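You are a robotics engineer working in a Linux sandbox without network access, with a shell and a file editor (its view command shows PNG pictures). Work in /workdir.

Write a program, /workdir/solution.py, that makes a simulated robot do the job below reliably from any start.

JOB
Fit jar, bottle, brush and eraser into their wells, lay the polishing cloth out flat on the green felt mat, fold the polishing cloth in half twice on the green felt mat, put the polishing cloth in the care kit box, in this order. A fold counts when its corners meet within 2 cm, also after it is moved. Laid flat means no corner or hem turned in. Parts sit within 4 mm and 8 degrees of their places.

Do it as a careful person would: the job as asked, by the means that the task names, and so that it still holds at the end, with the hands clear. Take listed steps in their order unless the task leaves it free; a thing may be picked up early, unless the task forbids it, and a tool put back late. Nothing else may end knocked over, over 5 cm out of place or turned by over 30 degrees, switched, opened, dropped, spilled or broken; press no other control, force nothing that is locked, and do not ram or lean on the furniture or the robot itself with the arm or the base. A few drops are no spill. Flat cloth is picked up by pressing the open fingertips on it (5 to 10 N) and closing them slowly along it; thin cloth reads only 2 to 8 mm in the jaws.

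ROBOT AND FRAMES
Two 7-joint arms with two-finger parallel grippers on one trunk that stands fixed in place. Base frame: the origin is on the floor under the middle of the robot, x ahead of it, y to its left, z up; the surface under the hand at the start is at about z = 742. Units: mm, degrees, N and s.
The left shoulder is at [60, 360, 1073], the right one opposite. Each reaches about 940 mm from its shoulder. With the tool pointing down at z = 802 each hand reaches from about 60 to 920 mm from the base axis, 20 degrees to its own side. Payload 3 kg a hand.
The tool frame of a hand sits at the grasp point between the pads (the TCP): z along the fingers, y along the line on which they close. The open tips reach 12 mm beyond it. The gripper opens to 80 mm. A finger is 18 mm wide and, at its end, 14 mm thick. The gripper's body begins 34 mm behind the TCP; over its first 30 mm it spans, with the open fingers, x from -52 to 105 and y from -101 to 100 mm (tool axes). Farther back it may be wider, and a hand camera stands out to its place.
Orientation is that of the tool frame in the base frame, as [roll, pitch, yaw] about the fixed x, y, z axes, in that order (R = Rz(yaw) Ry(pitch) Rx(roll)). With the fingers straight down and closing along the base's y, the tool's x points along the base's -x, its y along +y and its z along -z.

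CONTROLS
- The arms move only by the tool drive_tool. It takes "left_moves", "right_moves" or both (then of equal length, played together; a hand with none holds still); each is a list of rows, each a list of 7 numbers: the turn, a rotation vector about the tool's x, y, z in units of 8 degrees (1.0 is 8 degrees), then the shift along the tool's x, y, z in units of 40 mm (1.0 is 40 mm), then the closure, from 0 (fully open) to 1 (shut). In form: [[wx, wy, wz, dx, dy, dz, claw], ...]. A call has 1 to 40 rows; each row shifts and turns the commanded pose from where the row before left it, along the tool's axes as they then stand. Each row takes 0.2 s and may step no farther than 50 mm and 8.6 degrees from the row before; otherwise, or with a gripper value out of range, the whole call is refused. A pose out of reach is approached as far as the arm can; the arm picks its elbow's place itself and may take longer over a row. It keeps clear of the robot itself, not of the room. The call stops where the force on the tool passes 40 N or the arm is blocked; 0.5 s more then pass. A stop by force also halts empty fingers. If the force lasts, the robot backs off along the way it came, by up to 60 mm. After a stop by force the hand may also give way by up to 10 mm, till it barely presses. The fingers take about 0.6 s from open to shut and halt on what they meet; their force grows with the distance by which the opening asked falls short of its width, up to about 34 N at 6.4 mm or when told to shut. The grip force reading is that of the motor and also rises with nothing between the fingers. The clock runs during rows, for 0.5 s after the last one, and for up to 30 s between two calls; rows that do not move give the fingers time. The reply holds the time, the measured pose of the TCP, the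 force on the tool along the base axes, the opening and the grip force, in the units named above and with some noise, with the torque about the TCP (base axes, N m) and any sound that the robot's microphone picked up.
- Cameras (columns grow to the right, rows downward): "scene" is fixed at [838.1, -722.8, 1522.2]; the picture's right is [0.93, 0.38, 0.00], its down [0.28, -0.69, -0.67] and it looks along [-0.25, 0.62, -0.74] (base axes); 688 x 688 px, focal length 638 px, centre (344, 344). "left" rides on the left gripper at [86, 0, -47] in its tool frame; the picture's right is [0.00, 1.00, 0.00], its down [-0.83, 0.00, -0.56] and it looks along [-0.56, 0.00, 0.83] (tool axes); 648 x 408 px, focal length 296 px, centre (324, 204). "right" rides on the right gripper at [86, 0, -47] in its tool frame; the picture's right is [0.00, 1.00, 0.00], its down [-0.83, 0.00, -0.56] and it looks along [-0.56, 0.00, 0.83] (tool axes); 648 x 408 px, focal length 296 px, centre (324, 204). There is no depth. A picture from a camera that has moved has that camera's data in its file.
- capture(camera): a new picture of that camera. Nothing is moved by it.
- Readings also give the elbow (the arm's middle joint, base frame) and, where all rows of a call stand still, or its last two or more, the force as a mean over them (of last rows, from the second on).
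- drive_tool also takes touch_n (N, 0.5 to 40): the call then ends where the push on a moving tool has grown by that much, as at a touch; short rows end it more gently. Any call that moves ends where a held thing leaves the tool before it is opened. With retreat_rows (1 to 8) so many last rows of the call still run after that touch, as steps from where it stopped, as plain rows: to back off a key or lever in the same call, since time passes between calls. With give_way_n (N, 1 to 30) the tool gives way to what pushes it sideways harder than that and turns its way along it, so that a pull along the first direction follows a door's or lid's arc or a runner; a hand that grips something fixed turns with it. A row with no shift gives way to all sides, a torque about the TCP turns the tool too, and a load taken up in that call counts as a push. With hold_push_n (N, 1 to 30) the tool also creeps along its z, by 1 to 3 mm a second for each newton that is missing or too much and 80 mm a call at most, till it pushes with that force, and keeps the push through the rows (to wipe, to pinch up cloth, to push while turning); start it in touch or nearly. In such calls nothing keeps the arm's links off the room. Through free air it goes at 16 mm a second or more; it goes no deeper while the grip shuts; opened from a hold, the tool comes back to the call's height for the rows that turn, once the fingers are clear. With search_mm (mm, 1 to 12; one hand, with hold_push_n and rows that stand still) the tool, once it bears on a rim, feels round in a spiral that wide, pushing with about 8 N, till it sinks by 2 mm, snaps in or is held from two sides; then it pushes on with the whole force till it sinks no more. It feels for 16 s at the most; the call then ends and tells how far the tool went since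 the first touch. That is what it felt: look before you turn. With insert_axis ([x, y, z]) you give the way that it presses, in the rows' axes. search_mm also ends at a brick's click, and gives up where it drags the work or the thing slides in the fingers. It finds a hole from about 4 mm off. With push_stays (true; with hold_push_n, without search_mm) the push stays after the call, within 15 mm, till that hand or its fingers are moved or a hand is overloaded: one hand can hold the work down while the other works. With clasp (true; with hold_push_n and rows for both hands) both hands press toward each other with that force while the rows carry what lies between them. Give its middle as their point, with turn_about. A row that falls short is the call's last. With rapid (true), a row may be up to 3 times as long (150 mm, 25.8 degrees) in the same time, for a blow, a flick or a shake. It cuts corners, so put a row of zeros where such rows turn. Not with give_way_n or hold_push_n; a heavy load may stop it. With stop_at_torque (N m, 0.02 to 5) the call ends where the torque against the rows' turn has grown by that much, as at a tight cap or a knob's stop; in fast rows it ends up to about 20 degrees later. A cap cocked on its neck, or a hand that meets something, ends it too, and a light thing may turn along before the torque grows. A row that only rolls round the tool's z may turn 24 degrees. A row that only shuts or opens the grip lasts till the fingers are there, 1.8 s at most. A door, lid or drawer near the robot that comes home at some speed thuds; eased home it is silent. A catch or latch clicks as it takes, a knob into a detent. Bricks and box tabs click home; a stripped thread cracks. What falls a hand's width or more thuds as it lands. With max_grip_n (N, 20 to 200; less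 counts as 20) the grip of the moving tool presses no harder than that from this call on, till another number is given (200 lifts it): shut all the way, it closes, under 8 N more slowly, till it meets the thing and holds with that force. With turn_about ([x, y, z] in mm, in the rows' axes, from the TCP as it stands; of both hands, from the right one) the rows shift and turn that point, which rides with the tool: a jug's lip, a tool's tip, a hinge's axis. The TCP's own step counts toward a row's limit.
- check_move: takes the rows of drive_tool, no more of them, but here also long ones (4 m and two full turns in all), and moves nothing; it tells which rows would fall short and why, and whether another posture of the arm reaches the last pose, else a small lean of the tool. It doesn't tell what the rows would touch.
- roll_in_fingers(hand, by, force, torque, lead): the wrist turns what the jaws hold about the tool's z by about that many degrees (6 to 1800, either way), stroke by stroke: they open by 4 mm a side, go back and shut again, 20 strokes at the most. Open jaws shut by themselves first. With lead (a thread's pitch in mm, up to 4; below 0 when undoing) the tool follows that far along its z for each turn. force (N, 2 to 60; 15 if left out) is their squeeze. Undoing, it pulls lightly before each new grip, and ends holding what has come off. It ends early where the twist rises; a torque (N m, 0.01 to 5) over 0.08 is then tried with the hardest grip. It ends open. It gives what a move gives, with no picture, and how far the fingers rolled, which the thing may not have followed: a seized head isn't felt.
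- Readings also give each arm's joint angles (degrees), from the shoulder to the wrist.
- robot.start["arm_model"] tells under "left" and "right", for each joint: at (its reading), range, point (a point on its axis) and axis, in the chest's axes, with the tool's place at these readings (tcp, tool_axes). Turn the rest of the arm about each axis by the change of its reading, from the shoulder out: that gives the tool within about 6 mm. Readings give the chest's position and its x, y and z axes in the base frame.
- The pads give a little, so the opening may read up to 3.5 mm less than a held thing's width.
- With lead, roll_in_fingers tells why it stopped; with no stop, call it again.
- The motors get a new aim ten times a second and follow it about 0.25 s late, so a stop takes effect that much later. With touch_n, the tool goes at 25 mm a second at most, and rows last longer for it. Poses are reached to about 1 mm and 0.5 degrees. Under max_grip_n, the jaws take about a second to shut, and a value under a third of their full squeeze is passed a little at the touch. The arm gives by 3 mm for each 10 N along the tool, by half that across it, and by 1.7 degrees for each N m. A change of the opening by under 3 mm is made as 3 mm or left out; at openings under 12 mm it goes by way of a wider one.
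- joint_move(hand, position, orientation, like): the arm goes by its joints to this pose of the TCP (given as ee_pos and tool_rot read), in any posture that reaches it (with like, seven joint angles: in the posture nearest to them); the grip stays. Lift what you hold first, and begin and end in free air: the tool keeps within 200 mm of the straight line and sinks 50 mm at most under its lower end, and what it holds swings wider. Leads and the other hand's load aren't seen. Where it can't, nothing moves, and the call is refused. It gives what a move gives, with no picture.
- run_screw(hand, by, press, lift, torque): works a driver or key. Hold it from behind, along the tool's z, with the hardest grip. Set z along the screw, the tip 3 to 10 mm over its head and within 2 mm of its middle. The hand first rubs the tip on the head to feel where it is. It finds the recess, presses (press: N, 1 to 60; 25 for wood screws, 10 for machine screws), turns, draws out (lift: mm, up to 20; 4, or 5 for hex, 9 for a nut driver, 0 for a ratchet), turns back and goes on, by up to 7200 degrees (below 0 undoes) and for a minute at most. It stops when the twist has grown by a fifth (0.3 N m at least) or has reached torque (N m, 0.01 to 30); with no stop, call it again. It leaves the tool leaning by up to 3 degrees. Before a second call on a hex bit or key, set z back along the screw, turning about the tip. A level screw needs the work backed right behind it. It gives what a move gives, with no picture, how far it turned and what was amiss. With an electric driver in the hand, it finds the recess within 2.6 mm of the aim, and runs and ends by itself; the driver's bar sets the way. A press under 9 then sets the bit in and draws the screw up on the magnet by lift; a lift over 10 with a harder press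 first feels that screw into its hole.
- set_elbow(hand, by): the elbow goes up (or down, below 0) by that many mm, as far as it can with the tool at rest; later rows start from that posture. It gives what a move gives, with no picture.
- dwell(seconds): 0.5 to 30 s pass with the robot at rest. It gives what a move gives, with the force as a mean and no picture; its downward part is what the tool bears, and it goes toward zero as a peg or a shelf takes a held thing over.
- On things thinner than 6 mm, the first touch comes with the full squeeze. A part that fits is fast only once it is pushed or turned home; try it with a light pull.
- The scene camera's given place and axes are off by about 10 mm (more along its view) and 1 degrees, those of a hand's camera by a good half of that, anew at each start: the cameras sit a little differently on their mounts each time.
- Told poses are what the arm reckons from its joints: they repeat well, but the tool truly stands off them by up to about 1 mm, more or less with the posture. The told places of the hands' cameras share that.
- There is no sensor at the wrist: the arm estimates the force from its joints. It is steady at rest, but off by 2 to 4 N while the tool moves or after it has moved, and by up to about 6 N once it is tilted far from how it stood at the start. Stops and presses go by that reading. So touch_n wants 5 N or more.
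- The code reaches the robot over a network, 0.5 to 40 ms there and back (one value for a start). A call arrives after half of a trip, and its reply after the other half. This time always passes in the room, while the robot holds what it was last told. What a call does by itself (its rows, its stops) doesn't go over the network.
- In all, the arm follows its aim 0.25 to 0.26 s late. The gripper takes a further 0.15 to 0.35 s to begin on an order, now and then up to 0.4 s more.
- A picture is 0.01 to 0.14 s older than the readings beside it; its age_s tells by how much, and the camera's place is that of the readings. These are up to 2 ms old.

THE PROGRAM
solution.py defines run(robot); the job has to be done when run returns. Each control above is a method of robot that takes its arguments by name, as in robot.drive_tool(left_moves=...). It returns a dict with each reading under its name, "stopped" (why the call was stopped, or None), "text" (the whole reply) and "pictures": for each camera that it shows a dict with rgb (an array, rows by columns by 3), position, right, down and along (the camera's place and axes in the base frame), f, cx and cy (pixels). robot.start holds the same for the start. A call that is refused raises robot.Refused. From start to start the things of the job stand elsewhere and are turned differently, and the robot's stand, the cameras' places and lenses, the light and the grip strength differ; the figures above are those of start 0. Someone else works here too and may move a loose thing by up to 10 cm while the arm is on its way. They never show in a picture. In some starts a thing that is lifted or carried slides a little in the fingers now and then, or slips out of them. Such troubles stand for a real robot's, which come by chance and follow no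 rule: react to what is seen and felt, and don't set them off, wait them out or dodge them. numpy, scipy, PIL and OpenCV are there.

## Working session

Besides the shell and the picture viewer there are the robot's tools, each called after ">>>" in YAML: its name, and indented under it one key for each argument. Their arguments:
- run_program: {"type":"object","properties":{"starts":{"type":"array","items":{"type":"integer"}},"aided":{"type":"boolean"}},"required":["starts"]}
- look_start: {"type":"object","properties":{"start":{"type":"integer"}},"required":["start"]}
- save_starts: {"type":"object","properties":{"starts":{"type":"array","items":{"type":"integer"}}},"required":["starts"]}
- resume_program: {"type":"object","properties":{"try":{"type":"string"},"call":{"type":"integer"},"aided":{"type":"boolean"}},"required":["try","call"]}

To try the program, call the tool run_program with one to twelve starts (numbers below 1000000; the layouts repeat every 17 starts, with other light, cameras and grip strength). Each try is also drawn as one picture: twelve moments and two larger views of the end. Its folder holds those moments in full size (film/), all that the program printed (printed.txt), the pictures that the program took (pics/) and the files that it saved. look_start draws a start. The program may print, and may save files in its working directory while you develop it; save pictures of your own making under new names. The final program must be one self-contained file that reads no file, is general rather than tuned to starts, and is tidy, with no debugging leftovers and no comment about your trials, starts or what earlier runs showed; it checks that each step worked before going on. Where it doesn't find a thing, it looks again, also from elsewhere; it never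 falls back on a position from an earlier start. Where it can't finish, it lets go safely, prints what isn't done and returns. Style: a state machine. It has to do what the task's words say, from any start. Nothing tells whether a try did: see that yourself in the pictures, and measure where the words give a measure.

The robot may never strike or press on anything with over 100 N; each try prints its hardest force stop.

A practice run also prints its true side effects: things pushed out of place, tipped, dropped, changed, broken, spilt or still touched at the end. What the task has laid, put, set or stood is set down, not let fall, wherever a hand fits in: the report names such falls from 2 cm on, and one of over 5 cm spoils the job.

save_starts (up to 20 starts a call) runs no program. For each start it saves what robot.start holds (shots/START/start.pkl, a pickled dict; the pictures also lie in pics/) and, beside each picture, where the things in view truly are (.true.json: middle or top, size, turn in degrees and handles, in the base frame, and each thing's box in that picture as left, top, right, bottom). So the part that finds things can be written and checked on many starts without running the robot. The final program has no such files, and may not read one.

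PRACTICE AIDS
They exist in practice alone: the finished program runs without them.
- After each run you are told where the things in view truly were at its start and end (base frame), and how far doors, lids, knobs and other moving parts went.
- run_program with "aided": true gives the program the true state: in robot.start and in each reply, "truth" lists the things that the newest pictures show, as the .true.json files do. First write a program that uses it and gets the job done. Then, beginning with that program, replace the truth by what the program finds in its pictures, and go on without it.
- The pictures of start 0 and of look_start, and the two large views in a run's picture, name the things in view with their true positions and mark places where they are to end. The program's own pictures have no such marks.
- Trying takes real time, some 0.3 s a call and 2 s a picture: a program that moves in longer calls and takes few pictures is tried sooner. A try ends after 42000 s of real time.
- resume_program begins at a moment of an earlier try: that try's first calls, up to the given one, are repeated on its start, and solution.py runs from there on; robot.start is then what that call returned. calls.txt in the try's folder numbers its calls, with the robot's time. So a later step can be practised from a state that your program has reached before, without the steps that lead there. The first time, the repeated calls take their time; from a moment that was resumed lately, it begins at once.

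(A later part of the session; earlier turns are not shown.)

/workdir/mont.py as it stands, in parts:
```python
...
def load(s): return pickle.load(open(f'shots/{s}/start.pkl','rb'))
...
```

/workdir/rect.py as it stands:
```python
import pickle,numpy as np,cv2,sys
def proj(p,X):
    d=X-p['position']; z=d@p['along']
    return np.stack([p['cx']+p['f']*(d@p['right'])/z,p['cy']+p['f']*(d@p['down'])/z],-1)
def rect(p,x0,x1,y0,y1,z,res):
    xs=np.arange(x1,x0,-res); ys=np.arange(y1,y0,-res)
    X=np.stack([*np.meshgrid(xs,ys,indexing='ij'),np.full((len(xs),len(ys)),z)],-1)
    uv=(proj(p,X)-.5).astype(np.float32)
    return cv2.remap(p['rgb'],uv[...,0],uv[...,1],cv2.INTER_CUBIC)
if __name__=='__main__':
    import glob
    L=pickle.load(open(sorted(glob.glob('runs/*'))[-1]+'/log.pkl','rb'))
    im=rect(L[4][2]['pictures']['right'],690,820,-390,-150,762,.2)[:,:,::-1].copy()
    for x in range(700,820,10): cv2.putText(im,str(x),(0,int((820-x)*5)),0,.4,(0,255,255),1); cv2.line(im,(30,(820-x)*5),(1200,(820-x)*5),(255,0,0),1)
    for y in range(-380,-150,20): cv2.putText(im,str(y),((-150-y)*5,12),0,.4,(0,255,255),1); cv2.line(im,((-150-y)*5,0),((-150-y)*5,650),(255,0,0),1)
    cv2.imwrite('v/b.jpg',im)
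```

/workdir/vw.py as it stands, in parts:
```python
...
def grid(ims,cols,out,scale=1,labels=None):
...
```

>>> run_program:
  starts: [1,9,3,14]
  aided: true

```text
start 1: the program ran to its end; ended at 165 s after 143 calls; force stops 0; side effects: none; picture: runs/052_start1/film.png
truly, at the start (base frame, mm): shoe cream jar middle [771.0, 137.0, 763.0], turned 8.0 degrees; sole wash bottle middle [644.0, 92.0, 788.0], turned 176.0 degrees; polish brush middle [727.0, -63.0, 760.0], turned -42.0 degrees; suede eraser middle [636.0, -26.0, 758.0], turned 113.0 degrees; polishing cloth middle [732.0, 289.0, 753.0], its own corners [[635.0, 385.0, 744.0], [553.0, 282.0, 743.0], [834.0, 224.0, 743.0], [907.0, 314.0, 749.0]], 39% lying open; green felt mat top [710.0, 35.0, 742.0], turned 90.0 degrees; care kit box top [616.0, -270.0, 746.0], turned -90.0 degrees; care kit box middle [655.0, -270.0, 755.0], turned -90.0 degrees; number one cube middle [580.0, 590.0, 754.0], turned -96.0 degrees; harbour style block middle [642.0, 595.0, 754.0], turned -87.0 degrees
truly, at the end (base frame, mm): sole wash bottle middle [757.0, -262.0, 796.0], turned 179.0 degrees; polish brush middle [773.0, -328.0, 768.0], turned -90.0 degrees; suede eraser middle [735.0, -328.0, 766.0], turned 90.0 degrees; polishing cloth middle [732.0, 289.0, 753.0], its own corners [[635.0, 385.0, 744.0], [553.0, 282.0, 743.0], [834.0, 224.0, 743.0], [907.0, 314.0, 749.0]], 39% lying open; green felt mat top [710.0, 35.0, 742.0], turned 90.0 degrees; care kit box top [617.0, -270.0, 746.0], turned -90.0 degrees; care kit box middle [656.0, -270.0, 755.0], turned -90.0 degrees; sale header middle [780.0, 610.0, 781.0], turned -90.0 degrees; harbour style block middle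 [642.0, 595.0, 754.0], turned -87.0 degrees; header rack middle [780.0, 610.0, 750.0], turned -90.0 degrees; number one cube middle [580.0, 590.0, 754.0], turned -96.0 degrees
jar left open 49.3 49.3 None rel (array([-0.3,  0.1, 12.7]), 0) (array([-0.8, -0.4, 13.5]), 0)
   miss 0.40 left 0.1 [ 4.   0.1 -0.4] (array([ 0. ,  0.4, -4.9]), 1)
    [580.0, -81.0, 763.0] 0 [655.0, -270.0, 755.0]
jar right open 49.5 49.5 None rel (array([-1. , -0.6, 12.9]), 0) (array([ 0.2, -0.7, 13.4]), 0)
   miss 0.56 left 12.3 [-0.3  1.5  0.6] (array([-0.1, -0.9,  7.3]), 0)
   searched 0 [ 1.2  0.4 -0.3 -0.1  0.   0.1]
    [759.0, -204.0, 771.0] 0 [656.0, -270.0, 755.0]
bottle right open 32.6 32.6 None rel (array([ 0.4, -0.7, 15.1]), 0) (array([-0.4, -0.2, 15.5]), 0)
   miss 0.14 left -0.7 [-0.6  0.2  3.9] (array([ 1.1, -0.6, -3.7]), 1)
    [757.0, -262.0, 796.0] 0 [656.0, -270.0, 755.0]
brush right open 27.5 27.3 None rel (array([-18.8,  -0. ,  15. ]), 0) (array([-18.6,   0.1,  14.7]), 0)
   miss 0.34 left 0.1 [0.  0.  0.4] (array([-18.4,  -0.2,  -2.9]), 0)
    [773.0, -328.0, 768.0] 0 [656.0, -270.0, 755.0]
eraser right open 46.2 46.2 None rel (array([ 9.4, -0.6, 17.5]), 0) (array([ 9.2, -0.2, 17.1]), 1)
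   miss 1.05 left 1.0 [0.3 0.7 1.5] (array([2.2, 0.2, 2.2]), 1)
    [735.0, -328.0, 766.0] 0 [656.0, -270.0, 755.0]
real 539.3497369289398

start 9: the program ran to its end; ended at 33 s after 29 calls; force stops 0; side effects: none; picture: runs/052_start9/film.png
truly, at the start (base frame, mm): shoe cream jar middle [517.0, 17.0, 763.0], turned 84.0 degrees; sole wash bottle middle [618.0, -121.0, 788.0], turned 137.0 degrees; polish brush middle [494.0, -106.0, 760.0], turned -112.0 degrees; suede eraser middle [749.0, -63.0, 758.0], turned -33.0 degrees; polishing cloth middle [725.0, 167.0, 753.0], its own corners [[631.0, 265.0, 744.0], [546.0, 163.0, 743.0], [826.0, 99.0, 743.0], [900.0, 189.0, 748.0]], 39% lying open; green felt mat top [710.0, -115.0, 742.0], turned 90.0 degrees; care kit box top [616.0, -420.0, 746.0], turned -90.0 degrees; care kit box middle [655.0, -420.0, 755.0], turned -90.0 degrees; number one cube middle [580.0, 440.0, 754.0], turned -96.0 degrees; harbour style block middle [642.0, 445.0, 754.0], turned -87.0 degrees; dune style block middle [580.0, 530.0, 754.0], turned -90.0 degrees; sale header middle [780.0, 460.0, 781.0], turned -90.0 degrees; number zero cube middle [642.0, 530.0, 754.0], turned -82.0 degrees; header rack middle [780.0, 460.0, 750.0], turned -90.0 degrees; meadow style block middle [704.0, 530.0, 754.0], turned -88.0 degrees
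truly, at the end (base frame, mm): shoe cream jar middle [717.0, -292.0, 763.0], turned 88.0 degrees; sole wash bottle middle [618.0, -121.0, 788.0], turned 137.0 degrees; polish brush middle [494.0, -106.0, 760.0], turned -112.0 degrees; suede eraser middle [749.0, -63.0, 758.0], turned -33.0 degrees; polishing cloth middle [725.0, 167.0, 753.0], its own corners [[631.0, 265.0, 744.0], [546.0, 163.0, 743.0], [826.0, 99.0, 743.0], [900.0, 189.0, 748.0]], 39% lying open; green felt mat top [710.0, -115.0, 742.0], turned 90.0 degrees; care kit box top [616.0, -420.0, 746.0], turned -90.0 degrees; care kit box middle [655.0, -420.0, 755.0], turned -90.0 degrees; number one cube middle [580.0, 440.0, 754.0], turned -96.0 degrees; dune style block middle [580.0, 530.0, 754.0], turned -90.0 degrees; harbour style block middle [642.0, 445.0, 754.0], turned -87.0 degrees; number zero cube middle [642.0, 530.0, 754.0], turned -82.0 degrees; meadow style block middle [704.0, 530.0, 754.0], turned -88.0 degrees; sale header middle [780.0, 460.0, 781.0], turned -90.0 degrees; header rack middle [780.0, 460.0, 750.0], turned -90.0 degrees
jar right open 49.3 28.1 stopped in row 19 (right hand): the held thing left the tool; the commanded pose is now the measured one rel (array([ 0.3, -0.1, 13. ]), 0) (array([-11.3,  45.2, 122.2]), 0)
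LOST {'name': 'shoe cream jar', 'centre': [717.0, -292.0, 763.0], 'size': [50.0, 50.0, 43.0], 'yaw': 88.0, 'tilt': 0, 'foot_top_z': [742.0, 785.0]}

start 3: the program ran to its end; ended at 231 s after 213 calls; force stops 0; side effects: none; picture: runs/052_start3/film.png
truly, at the start (base frame, mm): shoe cream jar middle [721.0, 160.0, 763.0], turned -170.0 degrees; sole wash bottle middle [563.0, -6.0, 788.0], turned 32.0 degrees; polish brush middle [727.0, 20.0, 760.0], turned -111.0 degrees; suede eraser middle [626.0, 75.0, 758.0], turned 134.0 degrees; polishing cloth middle [723.0, 269.0, 753.0], its own corners [[615.0, 352.0, 744.0], [546.0, 240.0, 743.0], [833.0, 218.0, 743.0], [892.0, 317.0, 747.0]], 38% lying open; green felt mat top [710.0, 35.0, 742.0], turned 90.0 degrees; care kit box top [616.0, -270.0, 746.0], turned -90.0 degrees; care kit box middle [655.0, -270.0, 755.0], turned -90.0 degrees
truly, at the end (base frame, mm): shoe cream jar middle [785.0, -314.0, 771.0], turned 175.0 degrees; sole wash bottle middle [769.0, -370.0, 796.0], turned 11.0 degrees; polish brush middle [727.0, 20.0, 760.0], turned -112.0 degrees; suede eraser middle [712.0, -329.0, 755.0], turned 82.0 degrees; polishing cloth middle [723.0, 269.0, 753.0], its own corners [[615.0, 352.0, 744.0], [546.0, 240.0, 743.0], [833.0, 218.0, 743.0], [892.0, 317.0, 747.0]], 38% lying open; green felt mat top [710.0, 35.0, 742.0], turned 90.0 degrees; care kit box top [631.0, -339.0, 746.0], turned -106.0 degrees; care kit box middle [669.0, -350.0, 755.0], turned -106.0 degrees
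jar right open 49.2 49.2 None rel (array([ 4.9,  0.4, 12. ]), 0) (array([ 4.8,  0.4, 12.7]), 0)
   miss 0.12 left 0.0 [0.2 1.3 3.1] (array([-1.6,  0.6, -4.8]), 0)
    [757.0, -204.0, 771.0] 0 [655.0, -270.0, 755.0]
bottle right open 32.2 32.2 None rel (array([ 0.7,  0.6, 16.5]), 0) (array([ 0.6,  0.1, 17.8]), 0)
   miss 0.10 left 1.4 [0.1 0.5 0.7] (array([0.6, 0.3, 1.4]), 0)
    [757.0, -262.0, 796.0] 0 [655.0, -270.0, 755.0]
brush right open 27.4 21.5 stopped in row 4 (right hand): the held thing left the tool; the commanded pose is now the measured one rel (array([-17.4,  -0.5,  14.3]), 0) (array([-18.5,  -1.3, 104.1]), 0)
   miss 0.03 left 10.9 [-0.3  0.5  0.1] (array([-365.7,   47.9,   35.2]), 0)
   searched 15 [-1.5 -2.2  7.3  0.2  0.1 -0.1]
    [727.0, 20.0, 760.0] 0 [668.0, -350.0, 755.0]
eraser right open 45.1 45.1 None rel (array([ 8.2,  0.1, 16.6]), 0) (array([ 8. ,  0.1, 16.2]), 0)
   miss 0.23 left 13.3 [-0.3  1.6  1. ] (array([ 6. ,  0.1, 11.9]), 0)
   searched 15 [-1.2 -1.2 12.7 -0.2  0.1 -0. ]
    [712.0, -329.0, 755.0] 90 [669.0, -350.0, 755.0]
real 827.8729803562164

start 14: the program ran to its end; ended at 128 s after 114 calls; force stops 0; side effects: none; picture: runs/052_start14/film.png
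truly, at the start (base frame, mm): shoe cream jar middle [715.0, -62.0, 763.0], turned 164.0 degrees; sole wash bottle middle [607.0, -32.0, 788.0], turned -163.0 degrees; polish brush middle [508.0, -128.0, 760.0], turned 117.0 degrees; suede eraser middle [784.0, -142.0, 758.0], turned -76.0 degrees; polishing cloth middle [694.0, 143.0, 753.0], its own corners [[587.0, 227.0, 744.0], [517.0, 114.0, 743.0], [805.0, 93.0, 743.0], [864.0, 192.0, 750.0]], 39% lying open; green felt mat top [710.0, -115.0, 742.0], turned 90.0 degrees; care kit box top [616.0, -420.0, 746.0], turned -90.0 degrees; care kit box middle [655.0, -420.0, 755.0], turned -90.0 degrees; number one cube middle [580.0, 440.0, 754.0], turned -96.0 degrees; harbour style block middle [642.0, 445.0, 754.0], turned -87.0 degrees; sale header middle [780.0, 460.0, 781.0], turned -90.0 degrees
truly, at the end (base frame, mm): shoe cream jar middle [758.0, -355.0, 771.0], turned 165.0 degrees; sole wash bottle middle [756.0, -412.0, 796.0], turned -165.0 degrees; polish brush middle [773.0, -478.0, 768.0], turned 90.0 degrees; suede eraser middle [734.0, -478.0, 766.0], turned -91.0 degrees; polishing cloth middle [694.0, 143.0, 753.0], its own corners [[587.0, 227.0, 744.0], [517.0, 114.0, 743.0], [805.0, 93.0, 743.0], [864.0, 192.0, 750.0]], 39% lying open; green felt mat top [710.0, -115.0, 742.0], turned 90.0 degrees; care kit box top [616.0, -420.0, 746.0], turned -90.0 degrees; care kit box middle [655.0, -420.0, 755.0], turned -90.0 degrees; harbour style block middle [642.0, 445.0, 754.0], turned -87.0 degrees; sale header middle [780.0, 460.0, 781.0], turned -90.0 degrees; number one cube middle [580.0, 440.0, 754.0], turned -96.0 degrees; header rack middle [780.0, 460.0, 750.0], turned -90.0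 degrees
jar right open 49.1 49.1 None rel (array([ 0.1, -0.2, 12.9]), 0) (array([ 0.4,  0.5, 13.5]), 0)
   miss 0.87 left 0.0 [-0.8  0.1  4.5] (array([ 0.1,  0.6, -5. ]), 0)
    [758.0, -355.0, 771.0] 0 [655.0, -420.0, 755.0]
bottle right open 32.3 32.3 None rel (array([ 0.3,  0. , 16.1]), 0) (array([-0.1, -0.1, 15.9]), 0)
   miss 0.16 left 0.1 [1.3 0.7 1. ] (array([-0.7, -0.3, -1.9]), 0)
    [756.0, -412.0, 796.0] 0 [655.0, -420.0, 755.0]
brush right open 27.3 27.3 None rel (array([-11.7,   0.5,  15.3]), 0) (array([-11.5,   0.6,  15.2]), 0)
   miss 0.93 left 0.2 [1.1 0.8 1.5] (array([-11.3,   0.1,  -1.8]), 0)
    [773.0, -478.0, 768.0] 0 [655.0, -420.0, 755.0]
eraser right open 45.4 45.4 None rel (array([-9.7,  0.3, 16.8]), 0) (array([-10.7,   0.2,  16.9]), 0)
   miss 0.49 left 0.7 [0.3 0.6 0. ] (array([-1.9, -0.3,  2. ]), 0)
    [734.0, -478.0, 766.0] 0 [655.0, -420.0, 755.0]
real 407.68169236183167
```

```bash
cd /workdir; grep -B4 -A3 "left the tool" runs/052_start9/trace.txt runs/052_start3/trace.txt | cut -c1-330; sed -n 10,60p runs/052_start14/trace.txt | cut -c1-200
```

```text
runs/052_start9/trace.txt-#23 t=25.8 real 3 n=2   | r [517.2, 17.2, 776.9] [180.0, -0.2, -141.2] F[0.0, -0.3, 0.1] T[-0.22, 0.04, -0.03] o72.0 g0
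runs/052_start9/trace.txt-#24 t=26.7 real 2 n=2   | r [517.2, 17.2, 777.0] [180.0, -0.1, -141.2] F[0.1, -0.4, 0.0] T[-0.21, 0.07, -0.02] o72.0 g0
runs/052_start9/trace.txt-#25 t=28.4 real 6 n=1 {'max_grip_n': 30}  | r [517.2, 17.3, 777.0] [180.0, -0.1, -141.2] F[0.0, -0.3, 0.0] T[-0.22, 0.06, -0.04] o49.3 g28
runs/052_start9/trace.txt-#26 pic 14 right jar grip
runs/052_start9/trace.txt:#27 t=32.8 real 20 n=22  stopped in row 19 (right hand): the held thing left the tool; the commanded pose is now the measured one | r [741.2, -331.6, 885.3] [180.0, -0.3, -135.3] F[0.5, -0.3, 0.6] T[-0.01, 0.06, 0.22] o28.1 g0 heard: thud
runs/052_start9/trace.txt-#28 pic 15 right jar above
runs/052_start9/trace.txt-#29 pic 16 scene lost
--
runs/052_start3/trace.txt-#60 t=65.8 real 2 n=2   | r [721.0, 2.8, 775.3] [-179.9, 0.1, -110.9] F[0.5, 1.3, -0.4] T[-0.16, -0.19, 0.09] o50.0 g0
runs/052_start3/trace.txt-#61 t=66.7 real 3 n=2   | r [720.2, 4.0, 774.3] [-179.9, 0.1, -111.4] F[0.2, 0.8, 1.1] T[-0.23, -0.18, 0.22] o50.0 g0
runs/052_start3/trace.txt-#62 t=69.0 real 7 n=1 {'max_grip_n': 30}  | r [720.2, 4.0, 774.3] [-179.9, 0.1, -111.4] F[0.2, 0.9, 1.0] T[-0.22, -0.17, 0.24] o27.4 g25
runs/052_start3/trace.txt-#63 pic 26 right brush grip
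runs/052_start3/trace.txt:#64 t=70.2 real 3 n=19  stopped in row 4 (right hand): the held thing left the tool; the commanded pose is now the measured one | r [719.1, 3.0, 864.1] [180.0, 0.1, -110.9] F[0.8, 0.5, 0.6] T[-0.22, -0.04, 0.07] o21.5 g0
runs/052_start3/trace.txt-#65 pic 27 right brush above
runs/052_start3/trace.txt-#66 t=75.7 real 15 n=25   | r [773.0, -346.2, 801.5] [180.0, 0.3, -90.2] F[0.3, 2.9, 0.7] T[-0.25, -0.15, 0.05] o0.0 g33
runs/052_start3/trace.txt-#67 pic 28 right brush rim
#10 t=12.0 real 5 n=10   | l [419.6, 399.4, 1000.0] [-179.9, 0.1, 179.7] F[0.3, -1.6, 0.7] T[0.18, 0.1, -0.03] o80.0 g0 | r [706.8, -406.1, 901.0] [-179.9, -19.9, -19.8] F[-0.4, 0.8, 0.2] T[-0.07, -0.
#11 pic 9 right cal
#12 pic 10 scene cal
#13 t=16.3 real 9 n=19   | r [686.6, -154.3, 1000.5] [180.0, -19.9, -160.0] F[-0.9, -0.6, 1.6] T[0.24, -0.16, 0.03] o80.0 g0
#14 pic 11 right parts
#15 t=18.1 real 5 n=5   | r [714.2, -61.4, 890.2] [179.9, -0.1, -151.0] F[-0.3, -0.7, 0.2] T[0.23, 0.08, -0.12] o72.0 g0
#16 pic 12 right jar hover
#17 t=19.4 real 3 n=4   | r [714.3, -61.6, 806.4] [179.9, -0.1, -151.0] F[-0.9, 0.5, 0.4] T[0.11, -0.09, 0.12] o72.0 g0
#18 pic 13 right jar near
#19 t=20.5 real 4 n=3   | r [714.2, -62.1, 777.1] [179.9, 0.0, -151.0] F[-0.2, 0.0, 0.5] T[0.15, 0.06, -0.07] o72.0 g0
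#20 t=21.4 real 2 n=2   | r [715.3, -61.8, 776.9] [179.9, 0.0, -151.0] F[-0.5, 0.1, 0.1] T[0.15, 0.03, -0.1] o72.0 g0
#21 t=22.4 real 2 n=2   | r [714.6, -62.3, 777.2] [179.9, 0.0, -151.0] F[1.1, 0.5, 0.3] T[0.09, 0.26, -0.1] o72.0 g0
#22 t=23.3 real 2 n=2   | r [714.9, -61.7, 776.8] [179.9, 0.0, -151.0] F[-0.7, 1.1, -0.1] T[0.02, 0.08, -0.1] o72.0 g0
#23 t=24.2 real 3 n=2   | r [715.0, -61.6, 777.0] [179.9, 0.0, -151.0] F[-0.7, 1.1, -0.2] T[0.02, 0.08, -0.11] o72.0 g0
#24 t=25.1 real 3 n=2   | r [715.0, -61.7, 776.9] [179.9, 0.0, -151.0] F[-0.6, 1.0, -0.2] T[0.02, 0.08, -0.11] o72.0 g0
#25 t=26.7 real 6 n=1 {'max_grip_n': 30}  | r [715.0, -61.7, 776.9] [-179.8, -0.1, -151.0] F[0.8, -1.2, 0.4] T[0.24, 0.24, -0.1] o49.1 g26
#26 pic 14 right jar grip
#27 t=30.8 real 19 n=17   | r [755.6, -353.3, 829.5] [179.9, 0.0, -149.8] F[1.6, -0.3, -0.8] T[0.07, 0.26, 0.06] o49.1 g26
#28 pic 15 right jar above
#29 t=31.9 real 6 n=3   | r [755.9, -353.7, 803.1] [179.9, 0.0, -149.8] F[-0.6, -2.0, -1.0] T[0.28, -0.12, 0.1] o49.1 g25
#30 t=32.8 real 4 n=2   | r [757.0, -354.5, 802.6] [179.9, 0.0, -149.8] F[0.8, -0.7, -0.5] T[0.18, 0.04, 0.04] o49.1 g26
#31 t=33.7 real 4 n=2   | r [756.8, -353.5, 803.3] [179.9, 0.0, -150.3] F[0.3, 0.0, -0.2] T[0.22, -0.05, 0.07] o49.1 g27
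#32 t=34.6 real 5 n=2   | r [757.0, -354.6, 802.9] [179.9, 0.0, -150.3] F[0.6, 0.3, -1.3] T[0.2, 0.01, 0.07] o49.1 g26
#33 t=35.5 real 4 n=2   | r [756.6, -353.3, 802.7] [179.9, 0.0, -149.8] F[0.4, -0.4, -0.5] T[0.2, -0.02, 0.02] o49.1 g26
#34 t=36.4 real 4 n=2   | r [757.9, -354.1, 803.5] [179.9, 0.0, -149.8] F[0.8, 0.2, -0.7] T[0.17, 0.05, -0.06] o49.1 g26
#35 pic 16 right jar rim
#36 t=38.4 real 10 n=7 {'touch_n': 6}  | r [758.4, -354.5, 785.0] [-179.8, 0.0, -149.9] F[-0.8, 0.1, 4.5] T[0.08, 0.3, -0.11] o49.1 g26
#37 t=39.9 real 5 n=1   | r [758.4, -354.5, 785.1] [-180.0, 0.0, -149.9] F[0.7, 0.4, 0.5] T[0.15, 0.15, -0.09] o55.2 g0
#38 t=41.4 real 3 n=5   | r [757.7, -354.1, 879.6] [-179.9, 0.0, -149.8] F[0.8, 1.6, -0.4] T[0.03, 0.13, -0.01] o55.2 g0
#39 pic 17 right jar done
#40 t=44.3 real 7 n=10   | r [605.5, -32.1, 889.7] [-179.9, 0.1, -148.1] F[0.0, 1.5, 0.1] T[-0.03, -0.13, 0.0] o55.2 g0
#41 pic 18 right bottle hover
#42 t=45.5 real 4 n=3   | r [605.5, -31.5, 834.0] [-179.9, 0.1, -148.0] F[1.0, -0.8, -0.2] T[0.25, 0.01, 0.11] o55.2 g0
#43 pic 19 right bottle near
#44 t=46.6 real 2 n=3   | r [605.8, -32.1, 804.2] [-179.9, 0.1, -148.1] F[-0.4, -0.3, 1.5] T[0.11, -0.1, -0.03] o55.2 g0
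#45 t=47.5 real 2 n=2   | r [606.8, -31.7, 803.9] [-179.9, 0.1, -148.1] F[-0.6, -0.4, 0.8] T[0.11, -0.1, -0.03] o55.2 g0
#46 t=48.4 real 2 n=2   | r [606.8, -31.7, 803.9] [-179.9, 0.1, -148.1] F[-0.5, -0.3, 0.9] T[0.11, -0.1, -0.03] o55.2 g0
#47 t=49.3 real 2 n=2   | r [607.2, -32.9, 804.0] [-179.9, 0.1, -147.5] F[-0.8, -0.3, -0.3] T[0.1, -0.11, -0.04] o55.2 g0
#48 t=50.2 real 2 n=2   | r [607.2, -31.9, 804.0] [-179.9, 0.1, -148.1] F[1.2, 0.5, -0.5] T[0.06, 0.14, -0.07] o55.2 g0
#49 t=51.3 real 4 n=1 {'max_grip_n': 30}  | r [607.2, -31.9, 804.1] [-179.9, 0.1, -148.1] F[1.3, 0.4, -0.5] T[0.06, 0.13, -0.07] o32.3 g26
#50 pic 20 right bottle grip
#51 t=56.1 real 17 n=21   | r [755.8, -412.0, 856.9] [-179.9, 0.2, -150.1] F[0.3, -0.8, 0.0] T[0.29, 0.07, 0.06] o32.3 g26
#52 pic 21 right bottle above
#53 t=57.2 real 5 n=3   | r [756.6, -412.0, 829.9] [-179.9, 0.2, -150.1] F[0.1, -0.3, -1.0] T[0.14, -0.07, 0.08] o32.3 g26
#54 pic 22 right bottle rim
#55 t=59.4 real 8 n=7 {'touch_n': 6} stopped in row 7 (right hand): the force on the tool changed by as much as was asked; the commanded pose now lies on the row's line, as far along as the tool got |
#56 t=60.5 real 5 n=1   | r [756.2, -412.0, 812.2] [-179.9, -0.2, -150.1] F[1.1, 0.4, 0.5] T[0.04, -0.01, 0.06] o38.2 g0
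#57 t=61.8 real 3 n=4   | r [756.5, -411.2, 880.4] [-179.9, -0.2, -150.1] F[0.4, -0.4, -0.6] T[0.23, -0.04, 0.0] o38.2 g0
#58 pic 23 right bottle done
#59 t=65.0 real 6 n=13   | r [512.1, -139.2, 890.7] [179.8, 0.0, -62.9] F[-0.2, 1.2, -0.2] T[-0.1, 0.07, 0.1] o50.4 g0
#60 pic 24 right brush hover
```

```bash
cd /workdir; python3 - <<'EOF'
import pickle,cv2,numpy as np
from vw import grid
ims=[];lab=[]
for s in(1,9):
    L=pickle.load(open(f'runs/052_start{s}/log.pkl','rb'))
    for l in L:
        if l[0] in('survey','cal','parts') and l[1]!='scene': ims.append(l[2]['pictures'][l[1]]['rgb'][::-1,::-1,::-1]); lab.append(l[0]+' '+l[1])
grid(ims,4,'v/a.jpg',.7,lab)
EOF
```

```text
(no output)
```

View /workdir/v/a.jpg

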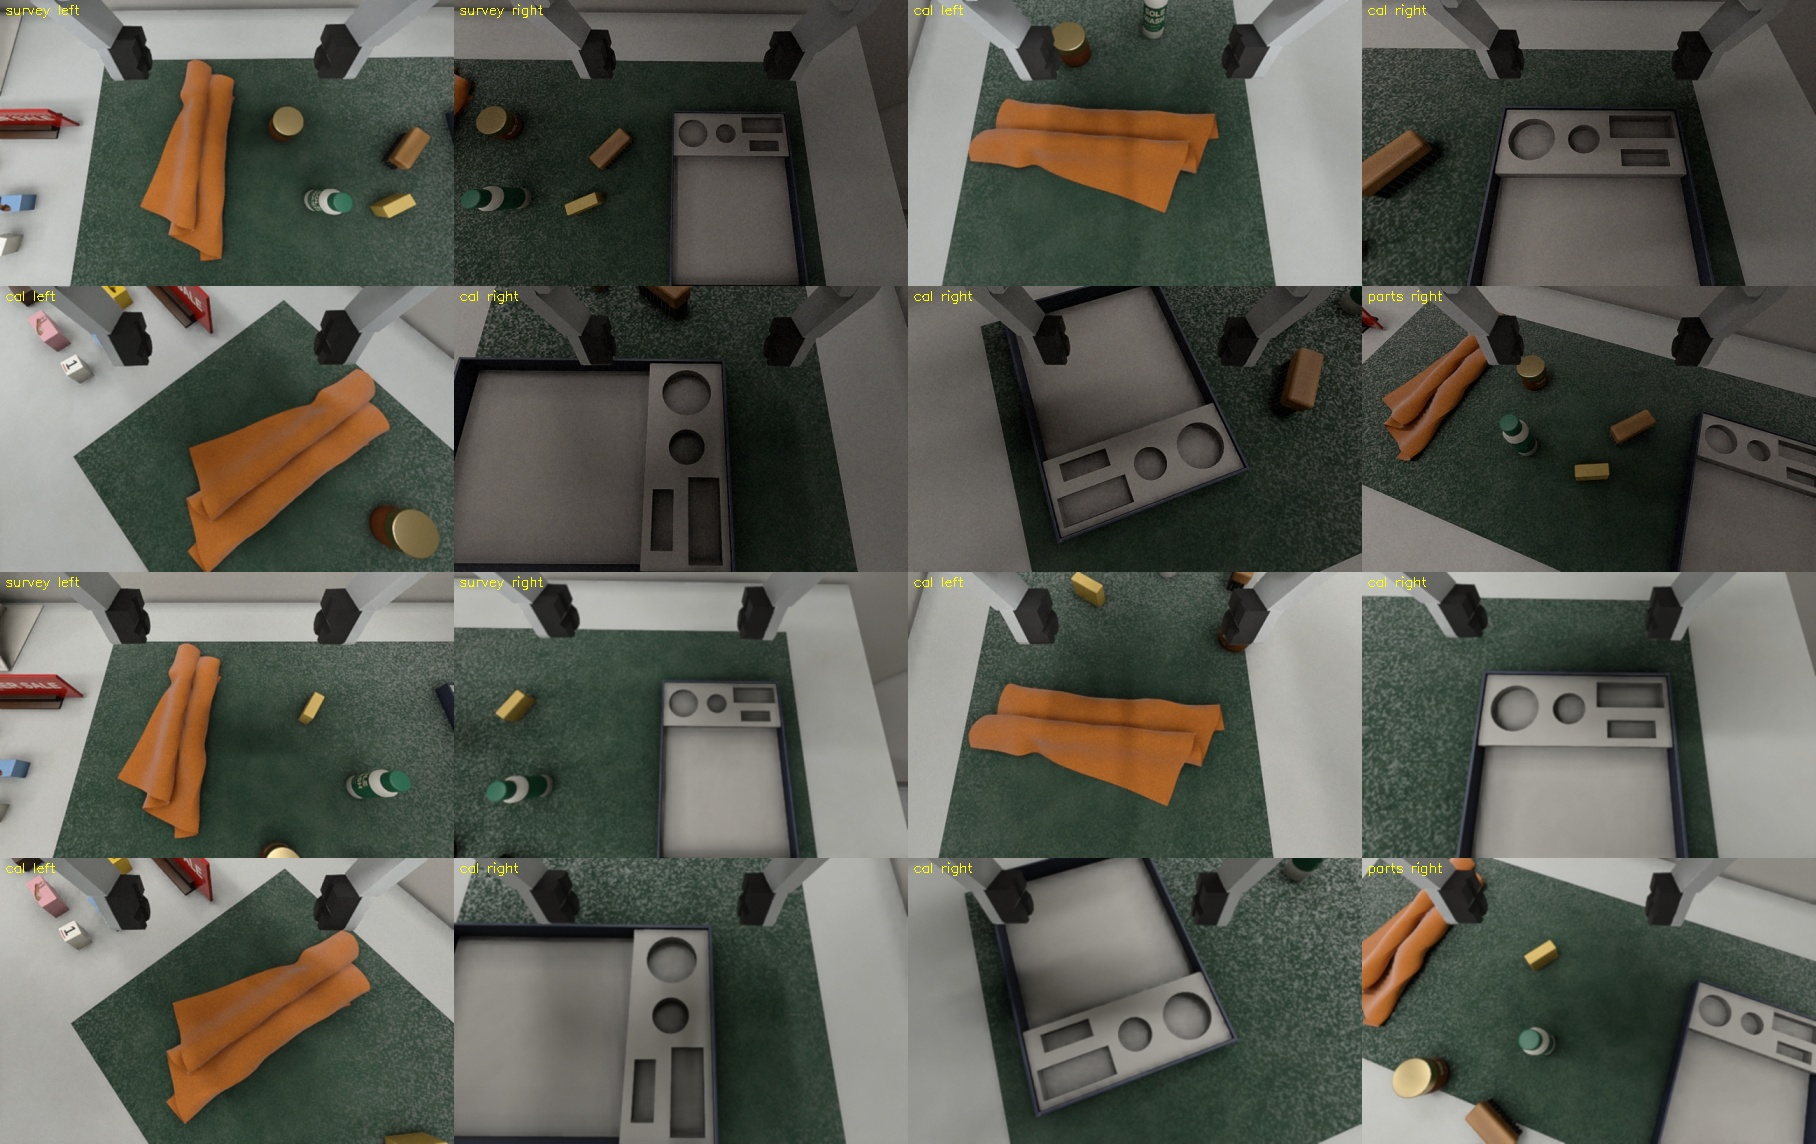

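```bash
cd /workdir; cat > /tmp/t.py <<'EOF'
import pickle,cv2,numpy as np,json,sys
sys.path.insert(0,'/workdir')
from rect import proj
from vw import grid
np.set_printoptions(precision=2,suppress=True,linewidth=200)
rows={}
ims=[]
for s in range(17):
  S=pickle.load(open(f'shots/{s}/start.pkl','rb'))
  for c in('left','right'):
    p=S['pictures'][c]; im=cv2.GaussianBlur(p['rgb'].astype(np.float32),(0,0),1.2)
    g=im[:300].reshape(-1,3); v=g.sum(1); hi=g[(v>np.percentile(v,80))&(v<np.percentile(v,95))]
    w=np.median(hi,0); n=im/w
    ims.append(np.clip(n*200,0,255).astype(np.uint8)[::-1,::-1,::-1])
    T=json.load(open(f'shots/{s}/pics/000_{c}.true.json'))['things']
    for t in T:
        k=t['name'].split()[-1]
        if k in('jar','bottle','brush','eraser'): X=[*t['centre'][:2],t['foot_top_z'][1]-3]
        elif k=='cloth': X=t['centre']
        elif k=='mat': X=np.array(t['top'])+[150,-130,0]
        elif k=='box' and 'top' in t: X=t['top']
        else: continue
        u=proj(p,np.array([X],float))[0].astype(int)
        if 5<u[0]<640 and 5<u[1]<290:
            col=np.median(n[u[1]-2:u[1]+3,u[0]-2:u[0]+3].reshape(-1,3),0)
            h=cv2.cvtColor(col[None,None].astype(np.float32),cv2.COLOR_RGB2HSV)[0,0]
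            rows.setdefault(k,[]).append(h)
    rows.setdefault('white',[]).append(w)
for k,v in rows.items():
    v=np.array(v); print(k,len(v)); print(np.percentile(v,[0,10,25,50,75,90,100],axis=0).T)
grid(ims[:20],4,'v/a.jpg',.7)
EOF
python3 /tmp/t.py
```

```text
brush 29
[[26.01 27.04 28.79 29.82 30.51 30.82 32.01]
 [ 0.36  0.43  0.5   0.54  0.57  0.59  0.62]
 [ 0.62  0.75  0.79  0.84  0.95  1.    1.06]]
eraser 27
[[42.39 42.47 42.68 43.05 43.52 48.18 96.9 ]
 [ 0.21  0.42  0.46  0.49  0.51  0.59  0.66]
 [ 0.36  0.66  0.92  1.11  1.22  1.3   1.57]]
cloth 20
[[19.1  21.75 22.33 24.59 25.07 25.5  35.79]
 [ 0.39  0.52  0.54  0.67  0.69  0.71  0.72]
 [ 0.56  0.77  0.85  0.91  0.97  1.    1.06]]
white 34
[[ 86.12 160.95 172.94 183.95 199.94 214.02 254.72]
 [ 82.3  161.53 166.76 177.99 190.17 212.34 254.72]
 [ 78.12 152.8  158.81 165.81 178.72 201.84 254.7 ]]
bottle 25
[[143.85 149.94 152.18 153.94 155.48 157.32 158.39]
 [  0.33   0.35   0.41   0.49   0.53   0.54   0.63]
 [  0.29   0.44   0.55   0.61   0.67   0.74   0.79]]
box 17
[[ 4.41 11.47 14.92 20.88 22.82 27.82 32.13]
 [ 0.01  0.02  0.02  0.03  0.04  0.04  0.05]
 [ 0.75  0.84  0.87  0.94  0.98  1.02  1.05]]
jar 26
[[39.08 39.73 40.13 40.61 41.19 41.37 41.68]
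 [ 0.34  0.37  0.4   0.42  0.44  0.47  0.49]
 [ 0.56  0.61  0.66  0.79  0.93  1.07  1.2 ]]
mat 14
[[ 93.18 118.13 124.74 130.65 138.13 144.93 147.53]
 [  0.05   0.05   0.09   0.1    0.15   0.17   0.19]
 [  0.48   0.48   0.5    0.53   0.59   0.62   0.7 ]]
```

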